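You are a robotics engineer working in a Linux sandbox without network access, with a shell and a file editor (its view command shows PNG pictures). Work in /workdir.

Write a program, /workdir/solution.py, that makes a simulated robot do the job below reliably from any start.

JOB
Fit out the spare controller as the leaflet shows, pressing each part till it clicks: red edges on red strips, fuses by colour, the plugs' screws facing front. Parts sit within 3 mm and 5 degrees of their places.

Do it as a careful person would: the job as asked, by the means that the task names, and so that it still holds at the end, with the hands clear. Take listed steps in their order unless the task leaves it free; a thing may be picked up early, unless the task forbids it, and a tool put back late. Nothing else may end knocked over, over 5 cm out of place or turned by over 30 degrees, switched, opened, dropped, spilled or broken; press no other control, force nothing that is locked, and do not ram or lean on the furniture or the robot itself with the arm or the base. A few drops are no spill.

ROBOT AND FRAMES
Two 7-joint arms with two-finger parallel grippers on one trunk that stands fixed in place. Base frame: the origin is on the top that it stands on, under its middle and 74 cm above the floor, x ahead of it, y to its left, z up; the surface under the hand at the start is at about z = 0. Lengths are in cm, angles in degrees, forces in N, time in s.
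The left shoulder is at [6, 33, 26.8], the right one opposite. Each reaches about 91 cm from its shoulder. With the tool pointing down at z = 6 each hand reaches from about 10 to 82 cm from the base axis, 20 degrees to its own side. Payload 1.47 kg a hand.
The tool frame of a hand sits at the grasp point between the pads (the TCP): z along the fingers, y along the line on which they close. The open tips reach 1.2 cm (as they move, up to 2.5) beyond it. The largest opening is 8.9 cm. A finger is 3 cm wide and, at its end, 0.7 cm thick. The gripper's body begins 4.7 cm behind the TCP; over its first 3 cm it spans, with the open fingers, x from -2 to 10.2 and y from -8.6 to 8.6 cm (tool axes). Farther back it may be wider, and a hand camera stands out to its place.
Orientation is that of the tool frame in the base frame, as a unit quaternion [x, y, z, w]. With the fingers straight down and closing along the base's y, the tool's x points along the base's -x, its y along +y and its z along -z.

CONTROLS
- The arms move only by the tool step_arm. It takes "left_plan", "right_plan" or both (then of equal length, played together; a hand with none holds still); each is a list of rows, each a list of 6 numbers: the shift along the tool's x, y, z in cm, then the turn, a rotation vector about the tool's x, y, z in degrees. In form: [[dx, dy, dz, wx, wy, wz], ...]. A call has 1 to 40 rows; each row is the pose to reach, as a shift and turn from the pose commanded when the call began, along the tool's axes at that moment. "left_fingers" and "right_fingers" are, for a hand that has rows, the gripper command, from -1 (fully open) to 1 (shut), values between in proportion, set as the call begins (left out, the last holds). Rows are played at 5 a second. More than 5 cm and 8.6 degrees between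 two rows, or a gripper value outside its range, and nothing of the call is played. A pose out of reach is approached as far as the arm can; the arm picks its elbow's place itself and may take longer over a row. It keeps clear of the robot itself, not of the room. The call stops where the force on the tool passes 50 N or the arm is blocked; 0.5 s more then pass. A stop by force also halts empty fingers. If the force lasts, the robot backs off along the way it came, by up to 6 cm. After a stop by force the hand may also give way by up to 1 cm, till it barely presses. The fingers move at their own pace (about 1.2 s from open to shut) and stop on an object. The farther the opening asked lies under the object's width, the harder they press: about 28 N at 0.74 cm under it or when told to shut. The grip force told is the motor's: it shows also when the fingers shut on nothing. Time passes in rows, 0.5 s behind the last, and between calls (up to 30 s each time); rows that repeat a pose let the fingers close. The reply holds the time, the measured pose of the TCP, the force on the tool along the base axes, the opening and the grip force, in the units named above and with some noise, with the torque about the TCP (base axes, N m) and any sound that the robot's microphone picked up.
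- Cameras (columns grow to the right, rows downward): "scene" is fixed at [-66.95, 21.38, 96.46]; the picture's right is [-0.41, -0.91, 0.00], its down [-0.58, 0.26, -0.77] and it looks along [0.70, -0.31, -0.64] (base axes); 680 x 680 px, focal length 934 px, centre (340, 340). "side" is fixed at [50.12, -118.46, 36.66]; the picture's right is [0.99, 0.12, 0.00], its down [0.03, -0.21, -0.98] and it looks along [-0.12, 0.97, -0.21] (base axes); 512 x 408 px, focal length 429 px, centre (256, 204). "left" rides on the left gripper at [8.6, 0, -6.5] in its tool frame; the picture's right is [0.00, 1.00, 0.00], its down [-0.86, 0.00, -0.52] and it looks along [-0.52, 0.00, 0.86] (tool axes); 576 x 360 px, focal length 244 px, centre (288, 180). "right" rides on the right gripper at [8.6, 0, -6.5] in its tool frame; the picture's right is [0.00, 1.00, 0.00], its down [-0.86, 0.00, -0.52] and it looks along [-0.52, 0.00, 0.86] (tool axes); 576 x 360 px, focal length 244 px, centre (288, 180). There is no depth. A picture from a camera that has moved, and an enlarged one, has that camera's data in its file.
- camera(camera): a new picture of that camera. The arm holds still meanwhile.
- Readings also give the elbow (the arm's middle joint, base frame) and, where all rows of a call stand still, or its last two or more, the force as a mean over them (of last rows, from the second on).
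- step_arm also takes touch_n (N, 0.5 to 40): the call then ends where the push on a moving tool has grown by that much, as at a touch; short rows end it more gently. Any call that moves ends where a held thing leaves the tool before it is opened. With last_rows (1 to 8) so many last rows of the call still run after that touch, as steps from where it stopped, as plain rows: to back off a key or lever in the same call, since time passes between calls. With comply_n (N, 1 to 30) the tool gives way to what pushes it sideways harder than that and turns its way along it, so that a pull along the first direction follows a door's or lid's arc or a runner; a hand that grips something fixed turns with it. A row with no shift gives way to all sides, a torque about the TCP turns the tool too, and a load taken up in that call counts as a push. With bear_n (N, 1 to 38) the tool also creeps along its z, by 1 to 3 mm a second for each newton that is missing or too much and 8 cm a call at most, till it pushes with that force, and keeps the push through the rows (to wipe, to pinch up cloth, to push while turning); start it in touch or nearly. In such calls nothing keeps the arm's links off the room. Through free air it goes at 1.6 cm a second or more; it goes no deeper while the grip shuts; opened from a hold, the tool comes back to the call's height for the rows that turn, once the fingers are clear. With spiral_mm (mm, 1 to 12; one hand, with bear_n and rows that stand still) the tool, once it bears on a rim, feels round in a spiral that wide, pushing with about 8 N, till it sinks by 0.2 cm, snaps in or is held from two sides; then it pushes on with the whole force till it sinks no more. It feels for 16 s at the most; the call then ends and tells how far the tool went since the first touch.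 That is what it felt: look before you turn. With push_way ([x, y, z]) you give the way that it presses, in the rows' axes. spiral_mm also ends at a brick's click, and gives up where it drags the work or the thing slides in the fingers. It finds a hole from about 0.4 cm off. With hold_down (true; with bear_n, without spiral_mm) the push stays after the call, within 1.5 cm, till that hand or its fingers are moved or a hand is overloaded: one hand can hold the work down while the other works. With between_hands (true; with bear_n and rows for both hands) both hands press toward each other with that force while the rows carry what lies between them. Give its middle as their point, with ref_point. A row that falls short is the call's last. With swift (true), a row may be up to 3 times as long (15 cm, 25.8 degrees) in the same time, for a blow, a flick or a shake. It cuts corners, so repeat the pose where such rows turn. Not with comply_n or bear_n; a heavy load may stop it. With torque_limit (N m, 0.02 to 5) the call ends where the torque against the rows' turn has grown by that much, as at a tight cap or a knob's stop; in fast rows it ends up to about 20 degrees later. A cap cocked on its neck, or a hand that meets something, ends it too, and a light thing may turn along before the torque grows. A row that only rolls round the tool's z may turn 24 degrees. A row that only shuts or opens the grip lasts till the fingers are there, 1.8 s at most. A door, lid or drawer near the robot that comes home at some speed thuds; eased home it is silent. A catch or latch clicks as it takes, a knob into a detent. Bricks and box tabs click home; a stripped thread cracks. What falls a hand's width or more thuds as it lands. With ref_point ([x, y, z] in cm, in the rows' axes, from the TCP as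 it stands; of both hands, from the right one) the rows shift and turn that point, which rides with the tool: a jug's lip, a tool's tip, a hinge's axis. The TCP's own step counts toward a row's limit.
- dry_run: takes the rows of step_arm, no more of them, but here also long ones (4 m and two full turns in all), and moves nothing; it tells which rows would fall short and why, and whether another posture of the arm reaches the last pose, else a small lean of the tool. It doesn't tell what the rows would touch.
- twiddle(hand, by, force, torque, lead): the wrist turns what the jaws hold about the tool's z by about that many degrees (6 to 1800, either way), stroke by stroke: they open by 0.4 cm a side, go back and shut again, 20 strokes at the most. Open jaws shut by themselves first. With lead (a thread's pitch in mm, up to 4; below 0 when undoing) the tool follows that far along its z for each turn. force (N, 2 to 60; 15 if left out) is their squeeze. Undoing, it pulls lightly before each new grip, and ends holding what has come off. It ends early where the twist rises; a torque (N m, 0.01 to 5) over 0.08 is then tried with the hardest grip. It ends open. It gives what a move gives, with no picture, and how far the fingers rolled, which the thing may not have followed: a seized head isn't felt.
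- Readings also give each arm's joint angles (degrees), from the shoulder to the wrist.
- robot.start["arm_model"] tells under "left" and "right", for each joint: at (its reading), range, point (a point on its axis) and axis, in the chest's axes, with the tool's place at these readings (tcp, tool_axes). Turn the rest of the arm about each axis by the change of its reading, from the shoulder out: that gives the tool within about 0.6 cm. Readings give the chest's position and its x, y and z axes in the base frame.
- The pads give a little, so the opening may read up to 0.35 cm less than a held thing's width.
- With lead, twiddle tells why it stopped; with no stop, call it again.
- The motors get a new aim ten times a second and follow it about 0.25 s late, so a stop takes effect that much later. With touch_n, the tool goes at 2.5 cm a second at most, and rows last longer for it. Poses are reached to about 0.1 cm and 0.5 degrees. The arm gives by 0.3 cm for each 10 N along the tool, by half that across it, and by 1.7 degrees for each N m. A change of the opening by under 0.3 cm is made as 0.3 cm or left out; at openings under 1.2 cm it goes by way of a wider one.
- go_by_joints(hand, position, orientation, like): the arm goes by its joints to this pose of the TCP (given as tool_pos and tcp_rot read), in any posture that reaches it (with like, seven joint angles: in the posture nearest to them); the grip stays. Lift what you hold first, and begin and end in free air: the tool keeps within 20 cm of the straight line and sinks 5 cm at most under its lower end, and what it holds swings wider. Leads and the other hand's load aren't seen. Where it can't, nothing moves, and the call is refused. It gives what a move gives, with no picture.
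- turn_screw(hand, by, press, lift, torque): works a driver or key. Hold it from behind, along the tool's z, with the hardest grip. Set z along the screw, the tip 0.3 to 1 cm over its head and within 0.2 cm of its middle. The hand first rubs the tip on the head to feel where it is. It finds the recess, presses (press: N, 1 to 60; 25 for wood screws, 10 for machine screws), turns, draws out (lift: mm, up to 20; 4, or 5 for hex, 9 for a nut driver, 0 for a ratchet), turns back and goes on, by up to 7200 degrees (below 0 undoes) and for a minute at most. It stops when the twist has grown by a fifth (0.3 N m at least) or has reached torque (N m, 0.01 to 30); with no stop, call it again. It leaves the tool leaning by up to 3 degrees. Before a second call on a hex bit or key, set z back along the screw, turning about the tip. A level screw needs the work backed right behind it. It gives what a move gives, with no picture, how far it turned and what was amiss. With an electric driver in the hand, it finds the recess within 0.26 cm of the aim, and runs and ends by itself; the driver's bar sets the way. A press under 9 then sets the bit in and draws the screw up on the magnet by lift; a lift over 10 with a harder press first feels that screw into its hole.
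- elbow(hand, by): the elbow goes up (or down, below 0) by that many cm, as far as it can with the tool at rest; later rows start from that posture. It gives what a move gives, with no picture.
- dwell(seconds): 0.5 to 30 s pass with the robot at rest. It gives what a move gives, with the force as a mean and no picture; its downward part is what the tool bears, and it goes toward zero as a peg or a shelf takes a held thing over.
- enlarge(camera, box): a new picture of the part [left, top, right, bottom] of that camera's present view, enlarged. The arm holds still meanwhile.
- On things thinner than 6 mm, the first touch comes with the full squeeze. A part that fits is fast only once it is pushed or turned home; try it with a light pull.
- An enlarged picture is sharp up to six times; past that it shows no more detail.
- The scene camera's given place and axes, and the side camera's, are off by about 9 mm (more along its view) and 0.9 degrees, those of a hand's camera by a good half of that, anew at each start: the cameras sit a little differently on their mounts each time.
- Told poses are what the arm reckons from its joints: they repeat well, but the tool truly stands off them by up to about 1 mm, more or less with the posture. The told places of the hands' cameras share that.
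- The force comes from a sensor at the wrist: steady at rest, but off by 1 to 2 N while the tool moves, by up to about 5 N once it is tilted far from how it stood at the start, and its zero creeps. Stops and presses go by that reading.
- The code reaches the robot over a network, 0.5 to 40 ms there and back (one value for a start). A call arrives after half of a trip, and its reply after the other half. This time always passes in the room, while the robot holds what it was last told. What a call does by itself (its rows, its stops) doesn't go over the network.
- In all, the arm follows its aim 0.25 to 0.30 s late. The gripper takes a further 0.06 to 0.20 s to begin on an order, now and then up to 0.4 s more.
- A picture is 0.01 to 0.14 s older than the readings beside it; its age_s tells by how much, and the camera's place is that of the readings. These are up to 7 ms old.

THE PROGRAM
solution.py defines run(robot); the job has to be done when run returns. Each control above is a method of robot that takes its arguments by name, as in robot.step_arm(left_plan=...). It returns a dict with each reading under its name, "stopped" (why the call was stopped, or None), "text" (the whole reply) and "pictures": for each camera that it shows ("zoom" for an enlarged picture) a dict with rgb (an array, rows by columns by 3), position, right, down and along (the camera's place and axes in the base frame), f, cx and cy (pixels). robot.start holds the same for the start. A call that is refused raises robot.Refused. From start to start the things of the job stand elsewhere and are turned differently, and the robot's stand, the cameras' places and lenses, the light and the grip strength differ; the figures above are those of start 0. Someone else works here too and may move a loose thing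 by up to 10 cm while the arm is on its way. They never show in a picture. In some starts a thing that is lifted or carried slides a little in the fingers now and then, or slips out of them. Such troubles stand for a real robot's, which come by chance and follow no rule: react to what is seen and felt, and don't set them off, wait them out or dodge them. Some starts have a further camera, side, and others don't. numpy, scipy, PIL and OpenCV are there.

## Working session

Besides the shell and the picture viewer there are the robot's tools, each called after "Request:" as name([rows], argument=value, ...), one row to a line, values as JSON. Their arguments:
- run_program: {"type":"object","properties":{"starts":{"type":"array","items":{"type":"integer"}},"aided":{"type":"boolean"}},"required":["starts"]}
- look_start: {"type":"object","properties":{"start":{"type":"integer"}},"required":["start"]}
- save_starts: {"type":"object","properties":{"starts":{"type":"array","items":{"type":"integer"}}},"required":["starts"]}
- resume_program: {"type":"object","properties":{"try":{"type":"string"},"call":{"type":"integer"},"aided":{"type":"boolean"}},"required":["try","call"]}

Start 0 reads:
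time: 0.0
left_tool_pos: [49.49, -2.43, 26.5]
left_tcp_rot: [-0.001, 1.0, 0.0, -0.001]
left_wrist_force: [0.0, 0.0, 0.0]
left_wrist_torque: [0.0, 0.0, 0.0]
left_opening: 8.88
left_finger_force: 0.0
left_joint angles: [26.7, 17.3, 14.8, 89.4, -4.5, 74.0, -137.8]
left_elbow: [17.51, 25.69, 53.29]
right_tool_pos: [46.06, -47.99, 34.96]
right_tcp_rot: [0.0, 1.0, 0.0, 0.0]
right_wrist_force: [0.0, 0.0, 0.0]
right_wrist_torque: [0.0, 0.0, 0.0]
right_opening: 8.88
right_finger_force: 0.2
right_joint angles: [-75.2, -15.4, 47.1, 107.3, 11.3, 83.4, 149.6]
right_elbow: [8.59, -27.82, 56.0]
chest position: [-0.01, 0.0, 26.8]
chest axes: [[1.0, 0.0004, 0.0], [-0.0004, 1.0, 0.0], [0.0, 0.0, 1.0]]
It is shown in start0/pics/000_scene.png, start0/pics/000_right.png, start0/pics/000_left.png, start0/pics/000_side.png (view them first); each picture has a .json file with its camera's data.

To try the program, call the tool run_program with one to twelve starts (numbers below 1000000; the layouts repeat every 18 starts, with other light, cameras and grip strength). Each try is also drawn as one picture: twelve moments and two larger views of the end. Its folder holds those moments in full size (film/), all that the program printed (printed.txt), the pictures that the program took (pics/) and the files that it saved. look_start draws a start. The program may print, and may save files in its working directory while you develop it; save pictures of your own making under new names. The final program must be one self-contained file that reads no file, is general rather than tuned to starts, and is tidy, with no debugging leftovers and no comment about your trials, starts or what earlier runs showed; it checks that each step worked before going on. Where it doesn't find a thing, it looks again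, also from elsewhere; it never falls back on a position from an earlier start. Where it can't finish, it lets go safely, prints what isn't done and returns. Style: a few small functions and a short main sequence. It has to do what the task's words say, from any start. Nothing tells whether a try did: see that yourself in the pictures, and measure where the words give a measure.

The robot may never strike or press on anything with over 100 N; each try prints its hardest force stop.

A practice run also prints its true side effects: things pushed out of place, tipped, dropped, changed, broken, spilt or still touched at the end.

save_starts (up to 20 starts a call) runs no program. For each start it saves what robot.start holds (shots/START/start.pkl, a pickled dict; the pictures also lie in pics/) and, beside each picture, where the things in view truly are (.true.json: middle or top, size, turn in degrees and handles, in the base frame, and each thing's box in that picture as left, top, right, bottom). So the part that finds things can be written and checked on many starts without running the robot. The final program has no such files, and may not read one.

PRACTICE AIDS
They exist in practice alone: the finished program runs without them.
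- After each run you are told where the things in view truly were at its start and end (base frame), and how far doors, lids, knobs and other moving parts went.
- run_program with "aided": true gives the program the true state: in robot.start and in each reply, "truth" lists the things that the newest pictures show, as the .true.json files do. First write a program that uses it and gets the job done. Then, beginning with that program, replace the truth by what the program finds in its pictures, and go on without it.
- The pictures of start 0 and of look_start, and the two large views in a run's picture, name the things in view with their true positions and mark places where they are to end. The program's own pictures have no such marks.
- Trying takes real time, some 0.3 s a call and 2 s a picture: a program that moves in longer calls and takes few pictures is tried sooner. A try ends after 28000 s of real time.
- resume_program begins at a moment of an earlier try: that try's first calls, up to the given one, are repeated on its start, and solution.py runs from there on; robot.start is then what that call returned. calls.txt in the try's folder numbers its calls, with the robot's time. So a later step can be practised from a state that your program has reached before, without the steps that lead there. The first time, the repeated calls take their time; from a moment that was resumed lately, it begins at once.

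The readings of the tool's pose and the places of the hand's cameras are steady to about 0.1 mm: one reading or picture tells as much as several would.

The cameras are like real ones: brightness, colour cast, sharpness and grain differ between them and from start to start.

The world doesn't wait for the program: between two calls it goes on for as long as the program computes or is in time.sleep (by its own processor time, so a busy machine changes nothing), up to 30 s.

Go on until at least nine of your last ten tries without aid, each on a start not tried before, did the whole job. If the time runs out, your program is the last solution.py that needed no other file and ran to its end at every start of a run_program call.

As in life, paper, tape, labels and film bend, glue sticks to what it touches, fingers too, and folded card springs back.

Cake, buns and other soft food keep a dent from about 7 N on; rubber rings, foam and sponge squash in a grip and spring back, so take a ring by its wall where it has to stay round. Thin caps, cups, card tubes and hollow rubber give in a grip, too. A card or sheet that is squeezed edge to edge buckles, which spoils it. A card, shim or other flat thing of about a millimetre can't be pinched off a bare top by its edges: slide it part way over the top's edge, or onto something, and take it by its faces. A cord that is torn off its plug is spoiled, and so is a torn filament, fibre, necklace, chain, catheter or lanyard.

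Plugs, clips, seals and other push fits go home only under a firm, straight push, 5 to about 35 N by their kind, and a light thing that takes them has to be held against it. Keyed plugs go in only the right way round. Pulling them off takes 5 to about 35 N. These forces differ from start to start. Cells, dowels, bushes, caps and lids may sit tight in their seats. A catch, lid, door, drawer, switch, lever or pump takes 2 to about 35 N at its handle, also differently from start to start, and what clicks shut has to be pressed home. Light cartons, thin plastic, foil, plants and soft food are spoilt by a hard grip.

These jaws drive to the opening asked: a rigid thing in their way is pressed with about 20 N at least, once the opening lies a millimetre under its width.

```bash
cd /workdir; ls -laR . | head -50; for f in start0/pics/*.json; do echo $f; cat $f; echo; done; nproc; python3 -c "import cv2, scipy, numpy; print(cv2.__version__, scipy.__version__, numpy.__version__)"
```

```text
.:
total 16
drwxr-xr-x  4 agent agent 4096 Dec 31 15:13 .
drwxr-xr-x 22 root  root  4096 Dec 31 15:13 ..
drwxr-xr-x  2 agent agent 4096 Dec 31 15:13 pics
drwxr-xr-x  3 agent agent 4096 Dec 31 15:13 start0

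./pics:
total 8
drwxr-xr-x 2 agent agent 4096 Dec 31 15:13 .
drwxr-xr-x 4 agent agent 4096 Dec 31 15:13 ..

./start0:
total 12
drwxr-xr-x 3 agent agent 4096 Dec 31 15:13 .
drwxr-xr-x 4 agent agent 4096 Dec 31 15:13 ..
drwxr-xr-x 2 agent agent 4096 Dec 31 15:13 pics

./start0/pics:
total 1744
drwxr-xr-x 2 agent agent   4096 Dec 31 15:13 .
drwxr-xr-x 3 agent agent   4096 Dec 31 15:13 ..
-rw-r--r-- 1 agent agent    192 Jan  1  1970 000_left.json
-rw-r--r-- 1 agent agent 312852 Jan  1  1970 000_left.png
-rw-r--r-- 1 agent agent    194 Jan  1  1970 000_right.json
-rw-r--r-- 1 agent agent 317222 Jan  1  1970 000_right.png
-rw-r--r-- 1 agent agent    196 Jan  1  1970 000_scene.json
-rw-r--r-- 1 agent agent 775272 Jan  1  1970 000_scene.png
-rw-r--r-- 1 agent agent    195 Jan  1  1970 000_side.json
-rw-r--r-- 1 agent agent 345249 Jan  1  1970 000_side.png
start0/pics/000_left.json
{"position": [40.9, -2.42, 32.95], "right": [-0.0011, 1.0, -0.0003], "down": [0.8567, 0.0011, 0.5157], "along": [0.5157, 0.0004, -0.8567], "f": 243.5, "cx": 288.0, "cy": 180.0, "age_s": 0.052}
start0/pics/000_right.json
{"position": [37.41, -47.93, 41.48], "right": [0.0001, 1.0, -0.0008], "down": [0.8557, 0.0003, 0.5175], "along": [0.5175, -0.0007, -0.8557], "f": 243.5, "cx": 288.0, "cy": 180.0, "age_s": 0.053}
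start0/pics/000_scene.json
{"position": [-66.95, 21.38, 96.46], "right": [-0.4057, -0.914, 0.0], "down": [-0.5834, 0.2589, -0.7698], "along": [0.7036, -0.3123, -0.6383], "f": 934.1, "cx": 340.0, "cy": 340.0, "age_s": 0.057}
start0/pics/000_side.json
{"position": [50.12, -118.46, 36.66], "right": [0.9925, 0.122, 0.0], "down": [0.0258, -0.2099, -0.9774], "along": [-0.1192, 0.9701, -0.2115], "f": 428.8, "cx": 256.0, "cy": 204.0, "age_s": 0.106}
2
4.12.0 1.16.1 2.3.5
```

View /workdir/start0/pics/000_scene.png

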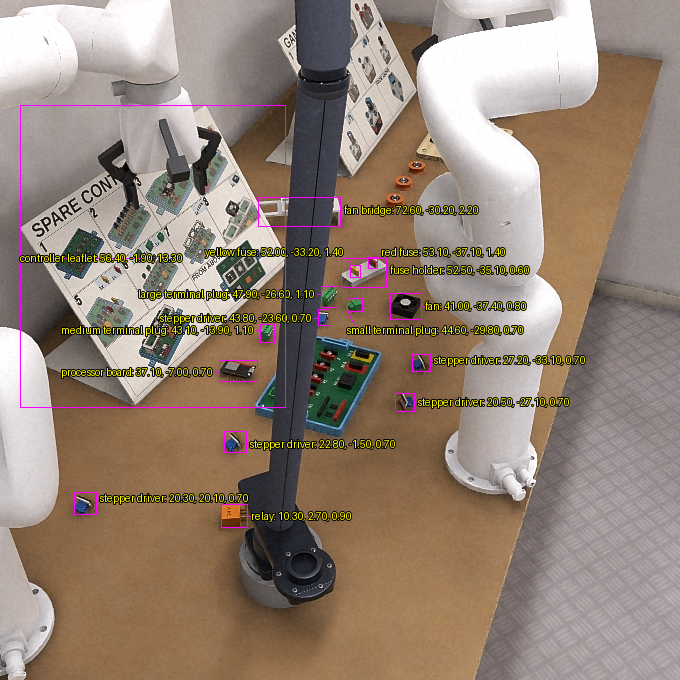

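View /workdir/start0/pics/000_right.png

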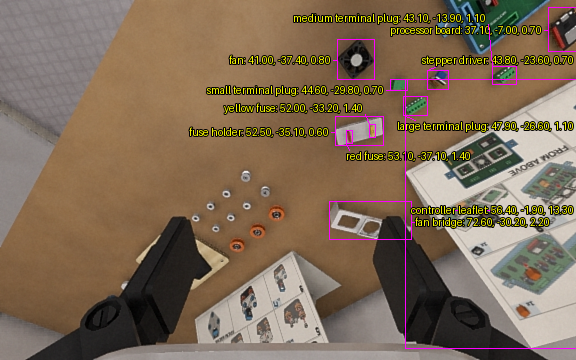

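View /workdir/start0/pics/000_left.png

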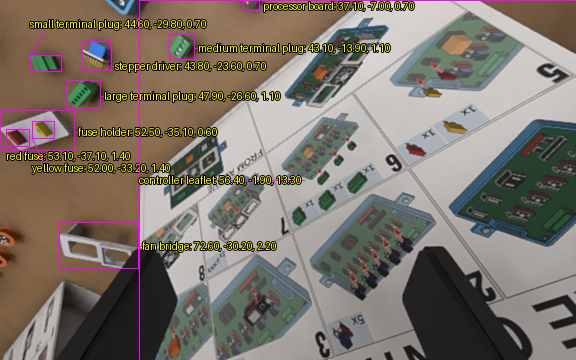

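View /workdir/start0/pics/000_side.png

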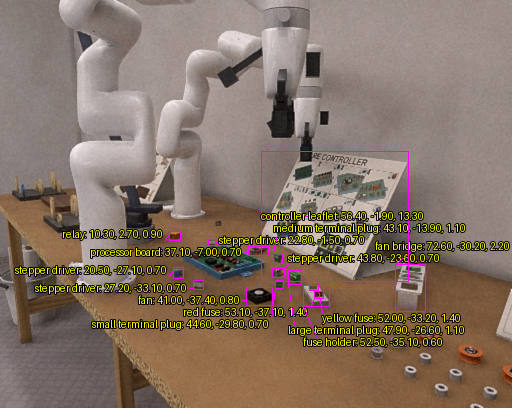

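Request:
save_starts(starts=[0,1,2,3,4,5,6,7,8,9,10,11,12,13,14,15,16,17])

```text
shots/0: start.pkl, pics/000_scene.true.json, pics/000_right.true.json, pics/000_left.true.json, pics/000_side.true.json
shots/1: start.pkl, pics/000_scene.true.json, pics/000_right.true.json, pics/000_left.true.json, pics/000_side.true.json
shots/2: start.pkl, pics/000_scene.true.json, pics/000_right.true.json, pics/000_left.true.json, pics/000_side.true.json
shots/3: start.pkl, pics/000_scene.true.json, pics/000_right.true.json, pics/000_left.true.json, pics/000_side.true.json
shots/4: start.pkl, pics/000_scene.true.json, pics/000_right.true.json, pics/000_left.true.json, pics/000_side.true.json
shots/5: start.pkl, pics/000_scene.true.json, pics/000_right.true.json, pics/000_left.true.json, pics/000_side.true.json
shots/6: start.pkl, pics/000_scene.true.json, pics/000_right.true.json, pics/000_left.true.json, pics/000_side.true.json
shots/7: start.pkl, pics/000_scene.true.json, pics/000_right.true.json, pics/000_left.true.json, pics/000_side.true.json
shots/8: start.pkl, pics/000_scene.true.json, pics/000_right.true.json, pics/000_left.true.json, pics/000_side.true.json
shots/9: start.pkl, pics/000_scene.true.json, pics/000_right.true.json, pics/000_left.true.json, pics/000_side.true.json
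shots/10: start.pkl, pics/000_scene.true.json, pics/000_right.true.json, pics/000_left.true.json, pics/000_side.true.json
shots/11: start.pkl, pics/000_scene.true.json, pics/000_right.true.json, pics/000_left.true.json, pics/000_side.true.json
shots/12: start.pkl, pics/000_scene.true.json, pics/000_right.true.json, pics/000_left.true.json, pics/000_side.true.json
shots/13: start.pkl, pics/000_scene.true.json, pics/000_right.true.json, pics/000_left.true.json, pics/000_side.true.json
shots/14: start.pkl, pics/000_scene.true.json, pics/000_right.true.json, pics/000_left.true.json, pics/000_side.true.json
shots/15: start.pkl, pics/000_scene.true.json, pics/000_right.true.json, pics/000_left.true.json, pics/000_side.true.json
shots/16: start.pkl, pics/000_scene.true.json, pics/000_right.true.json, pics/000_left.true.json, pics/000_side.true.json
shots/17: start.pkl, pics/000_scene.true.json, pics/000_right.true.json, pics/000_left.true.json, pics/000_side.true.json
```

```bash
cd /workdir; ls -la shots/0 shots/0/pics; cat shots/0/pics/000_scene.true.json; echo; python3 -c "
import pickle
s=pickle.load(open('shots/0/start.pkl','rb'))
for k,v in s.items():
    if k=='pictures':
        for c,p in v.items(): print(c,{a:(b if a!='rgb' else b.shape) for a,b in p.items()})
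    else: print(k,v)
"
```

```text
shots/0:
total 3200
drwxr-xr-x  3 agent agent    4096 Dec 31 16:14 .
drwxr-xr-x 20 agent agent    4096 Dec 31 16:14 ..
drwxr-xr-x  2 agent agent    4096 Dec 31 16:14 pics
-rw-r--r--  1 agent agent 3263078 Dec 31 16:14 start.pkl

shots/0/pics:
total 1756
drwxr-xr-x 2 agent agent   4096 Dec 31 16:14 .
drwxr-xr-x 3 agent agent   4096 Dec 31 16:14 ..
-rw-r--r-- 1 agent agent    192 Jan  1  1970 000_left.json
-rw-r--r-- 1 agent agent 303060 Jan  1  1970 000_left.png
-rw-r--r-- 1 agent agent   2436 Jan  1  1970 000_left.true.json
-rw-r--r-- 1 agent agent    194 Jan  1  1970 000_right.json
-rw-r--r-- 1 agent agent 313464 Jan  1  1970 000_right.png
-rw-r--r-- 1 agent agent   2477 Jan  1  1970 000_right.true.json
-rw-r--r-- 1 agent agent    196 Jan  1  1970 000_scene.json
-rw-r--r-- 1 agent agent 788816 Jan  1  1970 000_scene.png
-rw-r--r-- 1 agent agent   2632 Jan  1  1970 000_scene.true.json
-rw-r--r-- 1 agent agent    195 Jan  1  1970 000_side.json
-rw-r--r-- 1 agent agent 347141 Jan  1  1970 000_side.png
-rw-r--r-- 1 agent agent   2606 Jan  1  1970 000_side.true.json
{"time_s": 0.0, "things": [{"name": "stepper driver", "centre": [27.2, -33.1, 0.7], "size": [1.6, 2.0, 2.3], "yaw": 84.0, "tilt": 105, "foot_top_z": [-0.3, 1.8], "box": [412, 354, 430, 371]}, {"name": "stepper driver", "centre": [43.8, -23.6, 0.7], "size": [1.6, 2.0, 2.3], "yaw": 151.0, "tilt": 105, "foot_top_z": [-0.3, 1.8], "box": [318, 309, 329, 325]}, {"name": "stepper driver", "centre": [22.8, -1.5, 0.7], "size": [1.6, 2.0, 2.3], "yaw": 107.0, "tilt": 105, "foot_top_z": [-0.3, 1.8], "box": [224, 431, 246, 452]}, {"name": "stepper driver", "centre": [20.5, -27.1, 0.7], "size": [1.6, 2.0, 2.3], "yaw": -97.0, "tilt": 105, "foot_top_z": [-0.3, 1.8], "box": [395, 393, 414, 411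]}, {"name": "stepper driver", "centre": [20.3, 20.1, 0.7], "size": [1.6, 2.0, 2.3], "yaw": 130.0, "tilt": 105, "foot_top_z": [-0.3, 1.8], "box": [74, 492, 96, 514]}, {"name": "processor board", "centre": [37.1, -7.0, 0.7], "size": [5.1, 2.9, 1.3], "yaw": 48.0, "tilt": 0, "foot_top_z": [0.0, 1.3], "box": [219, 360, 257, 381]}, {"name": "relay", "centre": [10.3, 2.7, 0.9], "size": [2.3, 1.8, 3.2], "yaw": 160.0, "tilt": 90, "foot_top_z": [0.0, 1.8], "box": [221, 504, 247, 527]}, {"name": "red fuse", "centre": [53.1, -37.1, 1.4], "size": [0.5, 1.9, 1.9], "yaw": -74.0, "tilt": 0, "foot_top_z": [0.5, 2.4], "box": [368, 257, 377, 268]}, {"name": "yellow fuse", "centre": [52.0, -33.2, 1.4], "size": [0.5, 1.9, 1.9], "yaw": -74.0, "tilt": 0, "foot_top_z": [0.5, 2.4], "box": [350, 265, 360, 277]}, {"name": "small terminal plug", "centre": [44.6, -29.8, 0.7], "size": [1.5, 1.3, 2.1], "yaw": 1.0, "tilt": 90, "foot_top_z": [0.0, 1.3], "box": [347, 298, 362, 311]}, {"name": "medium terminal plug", "centre": [43.1, -13.9, 1.1], "size": [2.0, 1.3, 2.1], "yaw": -44.0, "tilt": 0, "foot_top_z": [0.0, 2.1], "box": [260, 324, 274, 342]}, {"name": "large terminal plug", "centre": [47.9, -26.6, 1.1], "size": [3.0, 1.3, 2.1], "yaw": -54.0, "tilt": 0, "foot_top_z": [0.0, 2.1], "box": [321, 286, 337, 307]}, {"name": "fan bridge", "centre": [72.6, -30.2, 2.2], "size": [16.6, 4.8, 4.3], "yaw": -107.0, "tilt": 0, "foot_top_z": [0.0, 4.3], "box": [258, 197, 340, 226]}, {"name": "fan", "centre": [41.0, -37.4, 0.8], "size": [4.0, 4.0, 1.5], "yaw": -138.0, "tilt": 0, "foot_top_z": [0.0, 1.5], "box": [390, 293, 421, 319]}, {"name": "controller leaflet", "centre": [56.4, -1.9, 13.3], "size": [42.0, 19.3, 26.5], "yaw": -54.0, "tilt": 0, "foot_top_z": [0.0, 26.5], "box": [20, 105, 285, 407]}, {"name": "fuse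 holder", "centre": [52.5, -35.1, 0.6], "size": [8.0, 3.2, 1.1], "yaw": -74.0, "tilt": 0, "foot_top_z": [0.0, 1.1], "box": [341, 258, 386, 287]}]}
stopped None
text time: 0.0
left_tool_pos: [49.49, -2.43, 26.5]
left_tcp_rot: [-0.001, 1.0, 0.0, -0.001]
left_wrist_force: [0.0, 0.0, 0.0]
left_wrist_torque: [0.0, 0.0, 0.0]
left_opening: 8.88
left_finger_force: 0.0
left_joint angles: [26.7, 17.3, 14.8, 89.4, -4.5, 74.0, -137.8]
left_elbow: [17.51, 25.69, 53.29]
right_tool_pos: [46.06, -47.99, 34.96]
right_tcp_rot: [0.0, 1.0, 0.0, 0.0]
right_wrist_force: [0.0, 0.0, 0.0]
right_wrist_torque: [0.0, 0.0, 0.0]
right_opening: 8.88
right_finger_force: 0.2
right_joint angles: [-75.2, -15.4, 47.1, 107.3, 11.3, 83.4, 149.6]
right_elbow: [8.59, -27.82, 56.0]
chest position: [-0.01, 0.0, 26.8]
chest axes: [[1.0, 0.0004, 0.0], [-0.0004, 1.0, 0.0], [0.0, 0.0, 1.0]]
time 0.0
left_tool_pos [49.49, -2.43, 26.5]
left_tcp_rot [-0.001, 1.0, 0.0, -0.001]
left_wrist_force [0.0, 0.0, 0.0]
left_wrist_torque [0.0, 0.0, 0.0]
left_opening 8.88
left_finger_force 0.0
left_joint angles [26.7, 17.3, 14.8, 89.4, -4.5, 74.0, -137.8]
left_elbow [17.51, 25.69, 53.29]
right_tool_pos [46.06, -47.99, 34.96]
right_tcp_rot [0.0, 1.0, 0.0, 0.0]
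right_wrist_force [0.0, 0.0, 0.0]
right_wrist_torque [0.0, 0.0, 0.0]
right_opening 8.88
right_finger_force 0.2
right_joint angles [-75.2, -15.4, 47.1, 107.3, 11.3, 83.4, 149.6]
right_elbow [8.59, -27.82, 56.0]
chest position [-0.01, 0.0, 26.8]
chest axes [[1.0, 0.0004, 0.0], [-0.0004, 1.0, 0.0], [0.0, 0.0, 1.0]]
scene {'position': array([-66.95,  21.38,  96.46]), 'right': array([-0.4057, -0.914 ,  0.    ]), 'down': array([-0.5834,  0.2589, -0.7698]), 'along': array([ 0.7036, -0.3123, -0.6383]), 'f': 934.1, 'cx': 340.0, 'cy': 340.0, 'age_s': 0.057, 'rgb': (680, 680, 3)}
right {'position': array([ 37.41, -47.93,  41.48]), 'right': array([ 1.e-04,  1.e+00, -8.e-04]), 'down': array([8.557e-01, 3.000e-04, 5.175e-01]), 'along': array([ 5.175e-01, -7.000e-04, -8.557e-01]), 'f': 243.5, 'cx': 288.0, 'cy': 180.0, 'age_s': 0.053, 'rgb': (360, 576, 3)}
left {'position': array([40.9 , -2.42, 32.95]), 'right': array([-1.1e-03,  1.0e+00, -3.0e-04]), 'down': array([0.8567, 0.0011, 0.5157]), 'along': array([ 5.157e-01,  4.000e-04, -8.567e-01]), 'f': 243.5, 'cx': 288.0, 'cy': 180.0, 'age_s': 0.052, 'rgb': (360, 576, 3)}
side {'position': array([  50.12, -118.46,   36.66]), 'right': array([0.9925, 0.122 , 0.    ]), 'down': array([ 0.0258, -0.2099, -0.9774]), 'along': array([-0.1192,  0.9701, -0.2115]), 'f': 428.8, 'cx': 256.0, 'cy': 204.0, 'age_s': 0.106, 'rgb': (408, 512, 3)}
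arm_model {'left': {'at': [26.7, 17.31, 14.84, 89.4, -4.49, 73.99, -137.76], 'range': [[-175.0, 175.0], [-116.0, 118.0], [-175.0, 175.0], [-3.0, 181.0], [-175.0, 175.0], [-95.0, 178.0], [-175.0, 175.0]], 'point': [[6.0, 33.0, 0.0], [6.0, 33.0, 0.0], [13.79, 29.08, 27.98], [17.51, 25.71, 26.47], [43.9, 2.64, 24.38], [43.9, 2.64, 24.38], [49.52, -2.46, 14.67]], 'axis': [[0.0, 0.0, -1.0], [0.4493, 0.8934, 0.0], [-0.2657, 0.1337, -0.9547], [0.6528, 0.7537, -0.0762], [-0.7121, 0.6448, 0.2776], [0.671, 0.7414, -0.0009], [0.002, -0.0006, 1.0]], 'slides': [False, False, False, False, False, False, False], 'tcp': [49.49, -2.45, -0.31], 'tool_axes': [[-1.0, -0.0016, 0.002], [-0.0016, 1.0, 0.0006], [-0.002, 0.0006, -1.0]]}, 'right': {'at': [-75.15, -15.4, 47.12, 107.3, 11.3, 83.44, 149.6], 'range': [[-175.0, 175.0], [-116.0, 118.0], [-175.0, 175.0], [-3.0, 181.0], [-175.0, 175.0], [-95.0, 178.0], [-175.0, 175.0]], 'point': [[6.0, -33.0, 0.0], [6.0, -33.0, 0.0], [4.01, -25.48, 28.25], [8.61, -27.82, 29.2], [39.48, -44.16, 32.84], [39.48, -44.16, 32.84], [46.03, -48.01, 23.14]], 'axis': [[0.0, 0.0, 1.0], [0.9666, 0.2563, 0.0], [-0.068, 0.2566, 0.9641], [0.4767, 0.8573, -0.1946], [0.857, -0.5025, -0.1142], [0.5058, 0.8627, 0.0001], [0.0001, 0.0, -1.0]], 'slides': [False, False, False, False, False, False, False], 'tcp': [46.04, -48.01, 8.16], 'tool_axes': [[-1.0, -0.0003, -0.0001], [-0.0003, 1.0, 0.0], [0.0001, 0.0, -1.0]]}}
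```

```bash
cd /workdir; pip list 2>/dev/null; free -g; df -h /workdir; which gcc g++ clang
```

```text
               total        used        free      shared  buff/cache   available
Mem:               3           0           3           0           0           3
Swap:              0           0           0
Filesystem      Size  Used Avail Use% Mounted on
/dev/vda        252G  1.4G   80G   2% /which: no gcc in (/usr/local/sbin:/usr/local/bin:/usr/sbin:/usr/bin:/sbin:/bin)
which: no g++ in (/usr/local/sbin:/usr/local/bin:/usr/sbin:/usr/bin:/sbin:/bin)
which: no clang in (/usr/local/sbin:/usr/local/bin:/usr/sbin:/usr/bin:/sbin:/bin)
```

```bash
cd /workdir; python3 -c "
import pkgutil; print([m.name for m in pkgutil.iter_modules() if not m.name.startswith('_')][:400])" | tr ',' '\n' | tr -d "\n" | cut -c1-4000; echo; python3 --version; cat > summ.py <<'E'
import json,glob,pickle
for s in range(18):
    th={}
    for f in glob.glob(f'shots/{s}/pics/*.true.json'):
        for t in json.load(open(f))['things']:
            th[(t['name'],tuple(t['centre']))]=t
    st=pickle.load(open(f'shots/{s}/start.pkl','rb'))
    print('==',s,st['left_tool_pos'],st['right_tool_pos'],list(st['pictures']),st['pictures']['scene']['position'])
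    for k,t in sorted(th.items()):
        print('   %-22s'%t['name'],t['centre'],t['yaw'],t['tilt'],t['foot_top_z'])
E
python3 summ.py | head -130
```

```text
['cv2' 'robot_link' 'abc' 'antigravity' 'argparse' 'ast' 'asyncio' 'base64' 'bdb' 'bisect' 'bz2' 'cProfile' 'calendar' 'cmd' 'code' 'codecs' 'codeop' 'collections' 'colorsys' 'compileall' 'concurrent' 'configparser' 'contextlib' 'contextvars' 'copy' 'copyreg' 'csv' 'ctypes' 'curses' 'dataclasses' 'datetime' 'dbm' 'decimal' 'difflib' 'dis' 'doctest' 'email' 'encodings' 'ensurepip' 'enum' 'filecmp' 'fileinput' 'fnmatch' 'fractions' 'ftplib' 'functools' 'genericpath' 'getopt' 'getpass' 'gettext' 'glob' 'graphlib' 'gzip' 'hashlib' 'heapq' 'hmac' 'html' 'http' 'idlelib' 'imaplib' 'importlib' 'inspect' 'io' 'ipaddress' 'json' 'keyword' 'linecache' 'locale' 'logging' 'lzma' 'mailbox' 'mimetypes' 'modulefinder' 'multiprocessing' 'netrc' 'ntpath' 'nturl2path' 'numbers' 'opcode' 'operator' 'optparse' 'os' 'pathlib' 'pdb' 'pickle' 'pickletools' 'pkgutil' 'platform' 'plistlib' 'poplib' 'posixpath' 'pprint' 'profile' 'pstats' 'pty' 'py_compile' 'pyclbr' 'pydoc' 'pydoc_data' 'queue' 'quopri' 'random' 're' 'reprlib' 'rlcompleter' 'runpy' 'sched' 'secrets' 'selectors' 'shelve' 'shlex' 'shutil' 'signal' 'site' 'smtplib' 'socket' 'socketserver' 'sqlite3' 'sre_compile' 'sre_constants' 'sre_parse' 'ssl' 'stat' 'statistics' 'string' 'stringprep' 'struct' 'subprocess' 'symtable' 'sysconfig' 'tabnanny' 'tarfile' 'tempfile' 'test' 'textwrap' 'this' 'threading' 'timeit' 'tkinter' 'token' 'tokenize' 'tomllib' 'trace' 'traceback' 'tracemalloc' 'tty' 'turtle' 'turtledemo' 'types' 'typing' 'unittest' 'urllib' 'uuid' 'venv' 'warnings' 'wave' 'weakref' 'webbrowser' 'wsgiref' 'xml' 'xmlrpc' 'zipapp' 'zipfile' 'zipimport' 'zoneinfo' 'array' 'binascii'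 'cmath' 'fcntl' 'grp' 'math' 'mmap' 'pyexpat' 'readline' 'resource' 'select' 'syslog' 'termios' 'unicodedata' 'xxlimited' 'xxlimited_35' 'xxsubtype' 'zlib' 'OpenGL' 'PIL' 'absl' 'etils' 'fsspec' 'glfw' 'importlib_resources' 'mujoco' 'numpy' 'scipy' 'typing_extensions' 'zipp']

Python 3.13.15
== 0 [49.49, -2.43, 26.5] [46.06, -47.99, 34.96] ['scene', 'right', 'left', 'side'] [-66.95  21.38  96.46]
   controller leaflet     [56.4, -1.9, 13.3] -54.0 0 [0.0, 26.5]
   fan                    [41.0, -37.4, 0.8] -138.0 0 [0.0, 1.5]
   fan bridge             [72.6, -30.2, 2.2] -107.0 0 [0.0, 4.3]
   fuse holder            [52.5, -35.1, 0.6] -74.0 0 [0.0, 1.1]
   large terminal plug    [47.9, -26.6, 1.1] -54.0 0 [0.0, 2.1]
   medium terminal plug   [43.1, -13.9, 1.1] -44.0 0 [0.0, 2.1]
   processor board        [37.1, -7.0, 0.7] 48.0 0 [0.0, 1.3]
   red fuse               [53.1, -37.1, 1.4] -74.0 0 [0.5, 2.4]
   relay                  [10.3, 2.7, 0.9] 160.0 90 [0.0, 1.8]
   small terminal plug    [44.6, -29.8, 0.7] 1.0 90 [0.0, 1.3]
   stepper driver         [20.3, 20.1, 0.7] 130.0 105 [-0.3, 1.8]
   stepper driver         [20.5, -27.1, 0.7] -97.0 105 [-0.3, 1.8]
   stepper driver         [22.8, -1.5, 0.7] 107.0 105 [-0.3, 1.8]
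   stepper driver         [27.2, -33.1, 0.7] 84.0 105 [-0.3, 1.8]
   stepper driver         [43.8, -23.6, 0.7] 151.0 105 [-0.3, 1.8]
   yellow fuse            [52.0, -33.2, 1.4] -74.0 0 [0.5, 2.4]
== 1 [38.72, -5.59, 28.82] [35.89, -51.75, 35.08] ['scene', 'right', 'left', 'side'] [  6.64 -96.56  64.14]
   controller leaflet     [60.8, -8.0, 13.3] -95.0 0 [0.0, 26.5]
   fan                    [22.1, -48.5, 0.8] 104.0 0 [0.0, 1.5]
   fan bridge             [40.2, -31.3, 2.2] -85.0 0 [0.0, 4.3]
   fuse holder            [30.5, -44.5, 0.6] -90.0 0 [0.0, 1.1]
   large terminal plug    [23.2, -29.0, 1.1] -90.0 0 [0.0, 2.1]
   medium terminal plug   [27.9, -26.4, 0.7] 28.0 90 [0.0, 1.3]
   processor board        [24.3, 9.2, 0.7] -134.0 0 [0.0, 1.3]
   red fuse               [38.5, -57.3, 0.2] 4.0 87 [-0.1, 0.5]
   relay                  [39.7, -16.8, 0.9] -10.0 90 [0.0, 1.8]
   small terminal plug    [33.0, -33.5, 0.7] -148.0 90 [0.0, 1.3]
   stepper driver         [17.3, -12.1, 0.7] -55.0 105 [-0.3, 1.8]
   stepper driver         [35.2, 7.0, 0.7] -11.0 105 [-0.3, 1.8]
   stepper driver         [36.6, 12.2, 0.7] -99.0 105 [-0.3, 1.8]
   stepper driver         [45.3, 15.1, 0.7] -48.0 105 [-0.3, 1.8]
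   stepper driver         [46.1, -13.1, 0.7] -71.0 105 [-0.3, 1.8]
   yellow fuse            [25.5, -38.9, 0.2] -42.0 87 [-0.1, 0.5]
== 2 [46.24, 1.79, 30.05] [54.97, -33.01, 30.05] ['scene', 'right', 'left', 'side'] [-34.73 -25.03  94.51]
   controller leaflet     [46.3, 8.1, 13.3] -43.0 0 [0.0, 26.5]
   fan                    [29.0, -42.8, 0.8] -40.0 0 [0.0, 1.5]
   fan bridge             [67.1, -16.7, 2.2] 118.0 0 [0.0, 4.3]
   fuse holder            [57.5, -31.3, 0.6] -41.0 0 [0.0, 1.1]
   large terminal plug    [32.9, -27.7, 1.1] -43.0 0 [0.0, 2.1]
   medium terminal plug   [37.2, -23.2, 0.7] -110.0 90 [0.0, 1.3]
   processor board        [43.1, -14.9, 0.7] -86.0 0 [0.0, 1.3]
   red fuse               [52.3, -44.4, 0.2] 108.0 87 [-0.1, 0.5]
   relay                  [17.6, -0.8, 0.9] -29.0 90 [0.0, 1.8]
   small terminal plug    [48.1, -23.5, 1.1] -66.0 0 [0.0, 2.1]
   stepper driver         [1.8, -19.0, 0.7] -169.0 105 [-0.3, 1.8]
   stepper driver         [21.7, -21.1, 0.8] 16.0 99 [-0.2, 1.7]
   stepper driver         [25.4, 26.1, 0.7] 37.0 105 [-0.3, 1.8]
   stepper driver         [28.8, -2.8, 0.7] 42.0 105 [-0.3, 1.8]
   stepper driver         [31.3, 1.9, 0.7] -27.0 105 [-0.3, 1.8]
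   yellow fuse            [56.0, -29.9, 1.4] -41.0 0 [0.5, 2.4]
== 3 [39.04, -2.81, 33.51] [42.98, -46.62, 30.26] ['scene', 'right', 'left', 'side'] [128.4  -96.44  78.66]
   controller leaflet     [55.2, 2.0, 13.3] -50.0 0 [0.0, 26.5]
   fan                    [57.7, -37.3, 0.8] 128.0 0 [0.0, 1.5]
   fan bridge             [76.0, -28.4, 2.2] -54.0 0 [0.0, 4.3]
   fuse holder            [55.2, -55.1, 0.6] -18.0 0 [0.0, 1.1]
   large terminal plug    [50.6, -15.8, 0.7] -73.0 90 [0.0, 1.3]
   medium terminal plug   [33.0, -38.4, 0.7] -144.0 90 [0.0, 1.3]
   processor board        [36.8, -8.0, 0.7] -94.0 0 [0.0, 1.3]
   red fuse               [57.1, -55.7, 1.4] -18.0 0 [0.5, 2.4]
   relay                  [26.6, -4.2, 0.9] -134.0 90 [0.0, 1.8]
   small terminal plug    [43.0, -44.9, 1.1] -22.0 0 [0.0, 2.1]
   stepper driver         [18.6, -2.3, 0.7] 110.0 105 [-0.3, 1.8]
   stepper driver         [25.8, -26.0, 0.7] 83.0 105 [-0.3, 1.8]
   stepper driver         [29.5, -12.6, 0.7] -62.0 105 [-0.3, 1.8]
   stepper driver         [46.9, -19.7, 0.7] -154.0 105 [-0.3, 1.8]
   stepper driver         [50.9, -29.9, 0.7] 169.0 105 [-0.3, 1.8]
   yellow fuse            [52.0, -44.0, 0.2] -88.0 87 [-0.1, 0.5]
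== 4 [38.93, -4.45, 28.7] [42.54, -47.68, 24.18] ['scene', 'right', 'left', 'side'] [-10.78   4.47  90.52]
   controller leaflet     [49.0, 3.0, 13.3] -43.0 0 [0.0, 26.5]
   fan                    [66.2, -28.0, 0.8] 65.0 0 [0.0, 1.5]
   fan bridge             [38.8, -40.8, 2.2] -65.0 0 [0.0, 4.3]
   fuse holder            [53.0, -38.2, 0.6] -45.0 0 [0.0, 1.1]
   large terminal plug    [51.5, -22.9, 0.7] 54.0 90 [0.0, 1.3]
   medium terminal plug   [40.0, -29.4, 0.7] 29.0 90 [0.0, 1.3]
   processor board        [40.7, -9.8, 0.7] 159.0 0 [0.0, 1.3]
   red fuse               [50.4, -48.2, 0.2] -42.0 87 [-0.1, 0.5]
   relay                  [14.0, 0.4, 0.9] -118.0 90 [0.0, 1.8]
   small terminal plug    [45.1, -24.8, 1.1] -60.0 0 [0.0, 2.1]
   stepper driver         [6.7, -20.4, 0.7] 134.0 105 [-0.3, 1.8]
   stepper driver         [22.1, -28.4, 0.7] 136.0 105 [-0.3, 1.8]
   stepper driver         [31.3, 22.8, 0.7] -65.0 105 [-0.3, 1.8]
   stepper driver         [34.7, -4.1, 0.7] -78.0 105 [-0.3, 1.8]
   stepper driver         [46.0, -17.2, 0.7] -6.0 105 [-0.3, 1.8]
   yellow fuse            [47.2, -26.3, 0.2] 135.0 87 [-0.1, 0.5]
== 5 [44.35, 13.16, 25.0] [35.92, -29.22, 33.95] ['scene', 'right', 'left', 'side'] [ 31.53 -93.85  68.89]
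   controller leaflet     [53.6, -9.3, 13.3] -90.0 0 [0.0, 26.5]
   fan                    [36.7, -51.2, 0.8] 121.0 0 [0.0, 1.5]
   fan bridge             [52.3, -42.4, 2.2] 133.0 0 [0.0, 4.3]
   fuse holder            [29.3, -44.1, 0.6] -79.0 0 [0.0, 1.1]
   large terminal plug    [32.9, -27.9, 1.1] -99.0 0 [0.0, 2.1]
   medium terminal plug   [17.2, -14.3, 1.1] -73.0 0 [0.0, 2.1]
   processor board        [39.5, 28.7, 0.7] -144.0 0 [0.0, 1.3]
   red fuse               [29.7, -46.1, 1.4] -79.0 0 [0.5, 2.4]
   relay                  [32.4, 13.9, 0.9] -31.0 90 [0.0, 1.8]
   small terminal plug    [17.5, -28.4, 1.1] -98.0 0 [0.0, 2.1]
   stepper driver         [24.7, 25.7, 0.7] 80.0 105 [-0.3, 1.8]
   stepper driver         [27.3, 19.7, 0.7] 171.0 105 [-0.3, 1.8]
   stepper driver         [30.3, 8.8, 0.7] 111.0 105 [-0.3, 1.8]
   stepper driver         [30.4, 1.4, 0.7] -35.0 105 [-0.3, 1.8]
   stepper driver         [46.5, 18.0, 0.7] -19.0 105 [-0.3, 1.8]
   yellow fuse            [28.9, -42.2, 1.4] -79.0 0 [0.5, 2.4]
== 6 [45.93, 5.5, 24.51] [40.42, -46.59, 26.6] ['scene', 'right', 'left', 'side'] [102.41 -63.91 109.44]
   controller leaflet     [51.2, 4.7, 13.3] -42.0 0 [0.0, 26.5]
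   fan                    [63.0, -38.7, 0.8] 84.0 0 [0.0, 1.5]
   fan bridge             [67.6, -16.9, 2.2] -131.0 0 [0.0, 4.3]
   fuse holder            [46.2, -46.3, 0.6] -75.0 0 [0.0, 1.1]
   large terminal plug    [42.8, -34.8, 1.1] -55.0 0 [0.0, 2.1]
   medium terminal plug   [44.3, -25.1, 1.1] -10.0 0 [0.0, 2.1]
   processor board        [6.0, 6.4, 0.7] -153.0 0 [0.0, 1.3]
   red fuse               [46.8, -48.2, 1.4] -75.0 0 [0.5, 2.4]
   relay                  [24.7, 18.3, 0.9] -135.0 90 [0.0, 1.8]
   small terminal plug    [50.5, -28.2, 1.1] -72.0 0 [0.0, 2.1]
   stepper driver         [3.9, 15.9, 0.7] -121.0 105 [-0.3, 1.8]
   stepper driver         [16.8, -0.9, 0.7] -7.0 105 [-0.3, 1.8]
   stepper driver         [18.6, -13.4, 0.7] -145.0 105 [-0.3, 1.8]
   stepper driver         [34.8, -31.4, 0.7] 175.0 105 [-0.3, 1.8]
   stepper driver         [50.4, -15.4, 0.7] -155.0 105 [-0.3, 1.8]
   yellow fuse            [47.2, -30.1, 0.2] -19.0 87 [-0.1, 0.5]
== 7 [42.93, 17.22, 29.05] [39.88, -23.55, 32.21] ['scene', 'right', 'left', 'side'] [ 27.9  -77.93  76.29]
   controller leaflet     [49.0, -2.8, 13.3] -92.0 0 [0.0, 26.5]
   fan                    [30.8, -47.0, 0.8] -136.0 0 [0.0, 1.5]
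   fan bridge             [42.4, -35.3, 2.2] 174.0 0 [0.0, 4.3]
   fuse holder            [19.9, -33.9, 0.6] -113.0 0 [0.0, 1.1]
   large terminal plug    [13.4, -18.2, 1.1] -73.0 0 [0.0, 2.1]
   medium terminal plug   [21.9, -19.3, 0.7] 62.0 90 [0.0, 1.3]
   processor board        [24.9, 29.7, 0.7] 178.0 0 [0.0, 1.3]
   red fuse               [19.8, -39.8, 0.2] -82.0 87 [-0.1, 0.5]
   relay                  [31.6, 10.5, 0.9] -124.0 90 [0.0, 1.8]
   small terminal plug    [27.8, -12.3, 1.1] -105.0 0 [0.0, 2.1]
```

```bash
cd /workdir; mkdir -p v; python3 -c "
from PIL import Image
for k in range(3):
    W=Image.new('RGB',(680*3,680*2))
    for i in range(6):
        W.paste(Image.open(f'shots/{k*6+i}/pics/000_scene.png'),((i%3)*680,(i//3)*680))
    W.save(f'v/scenes{k}.png')
"
```

```text
(no output)
```

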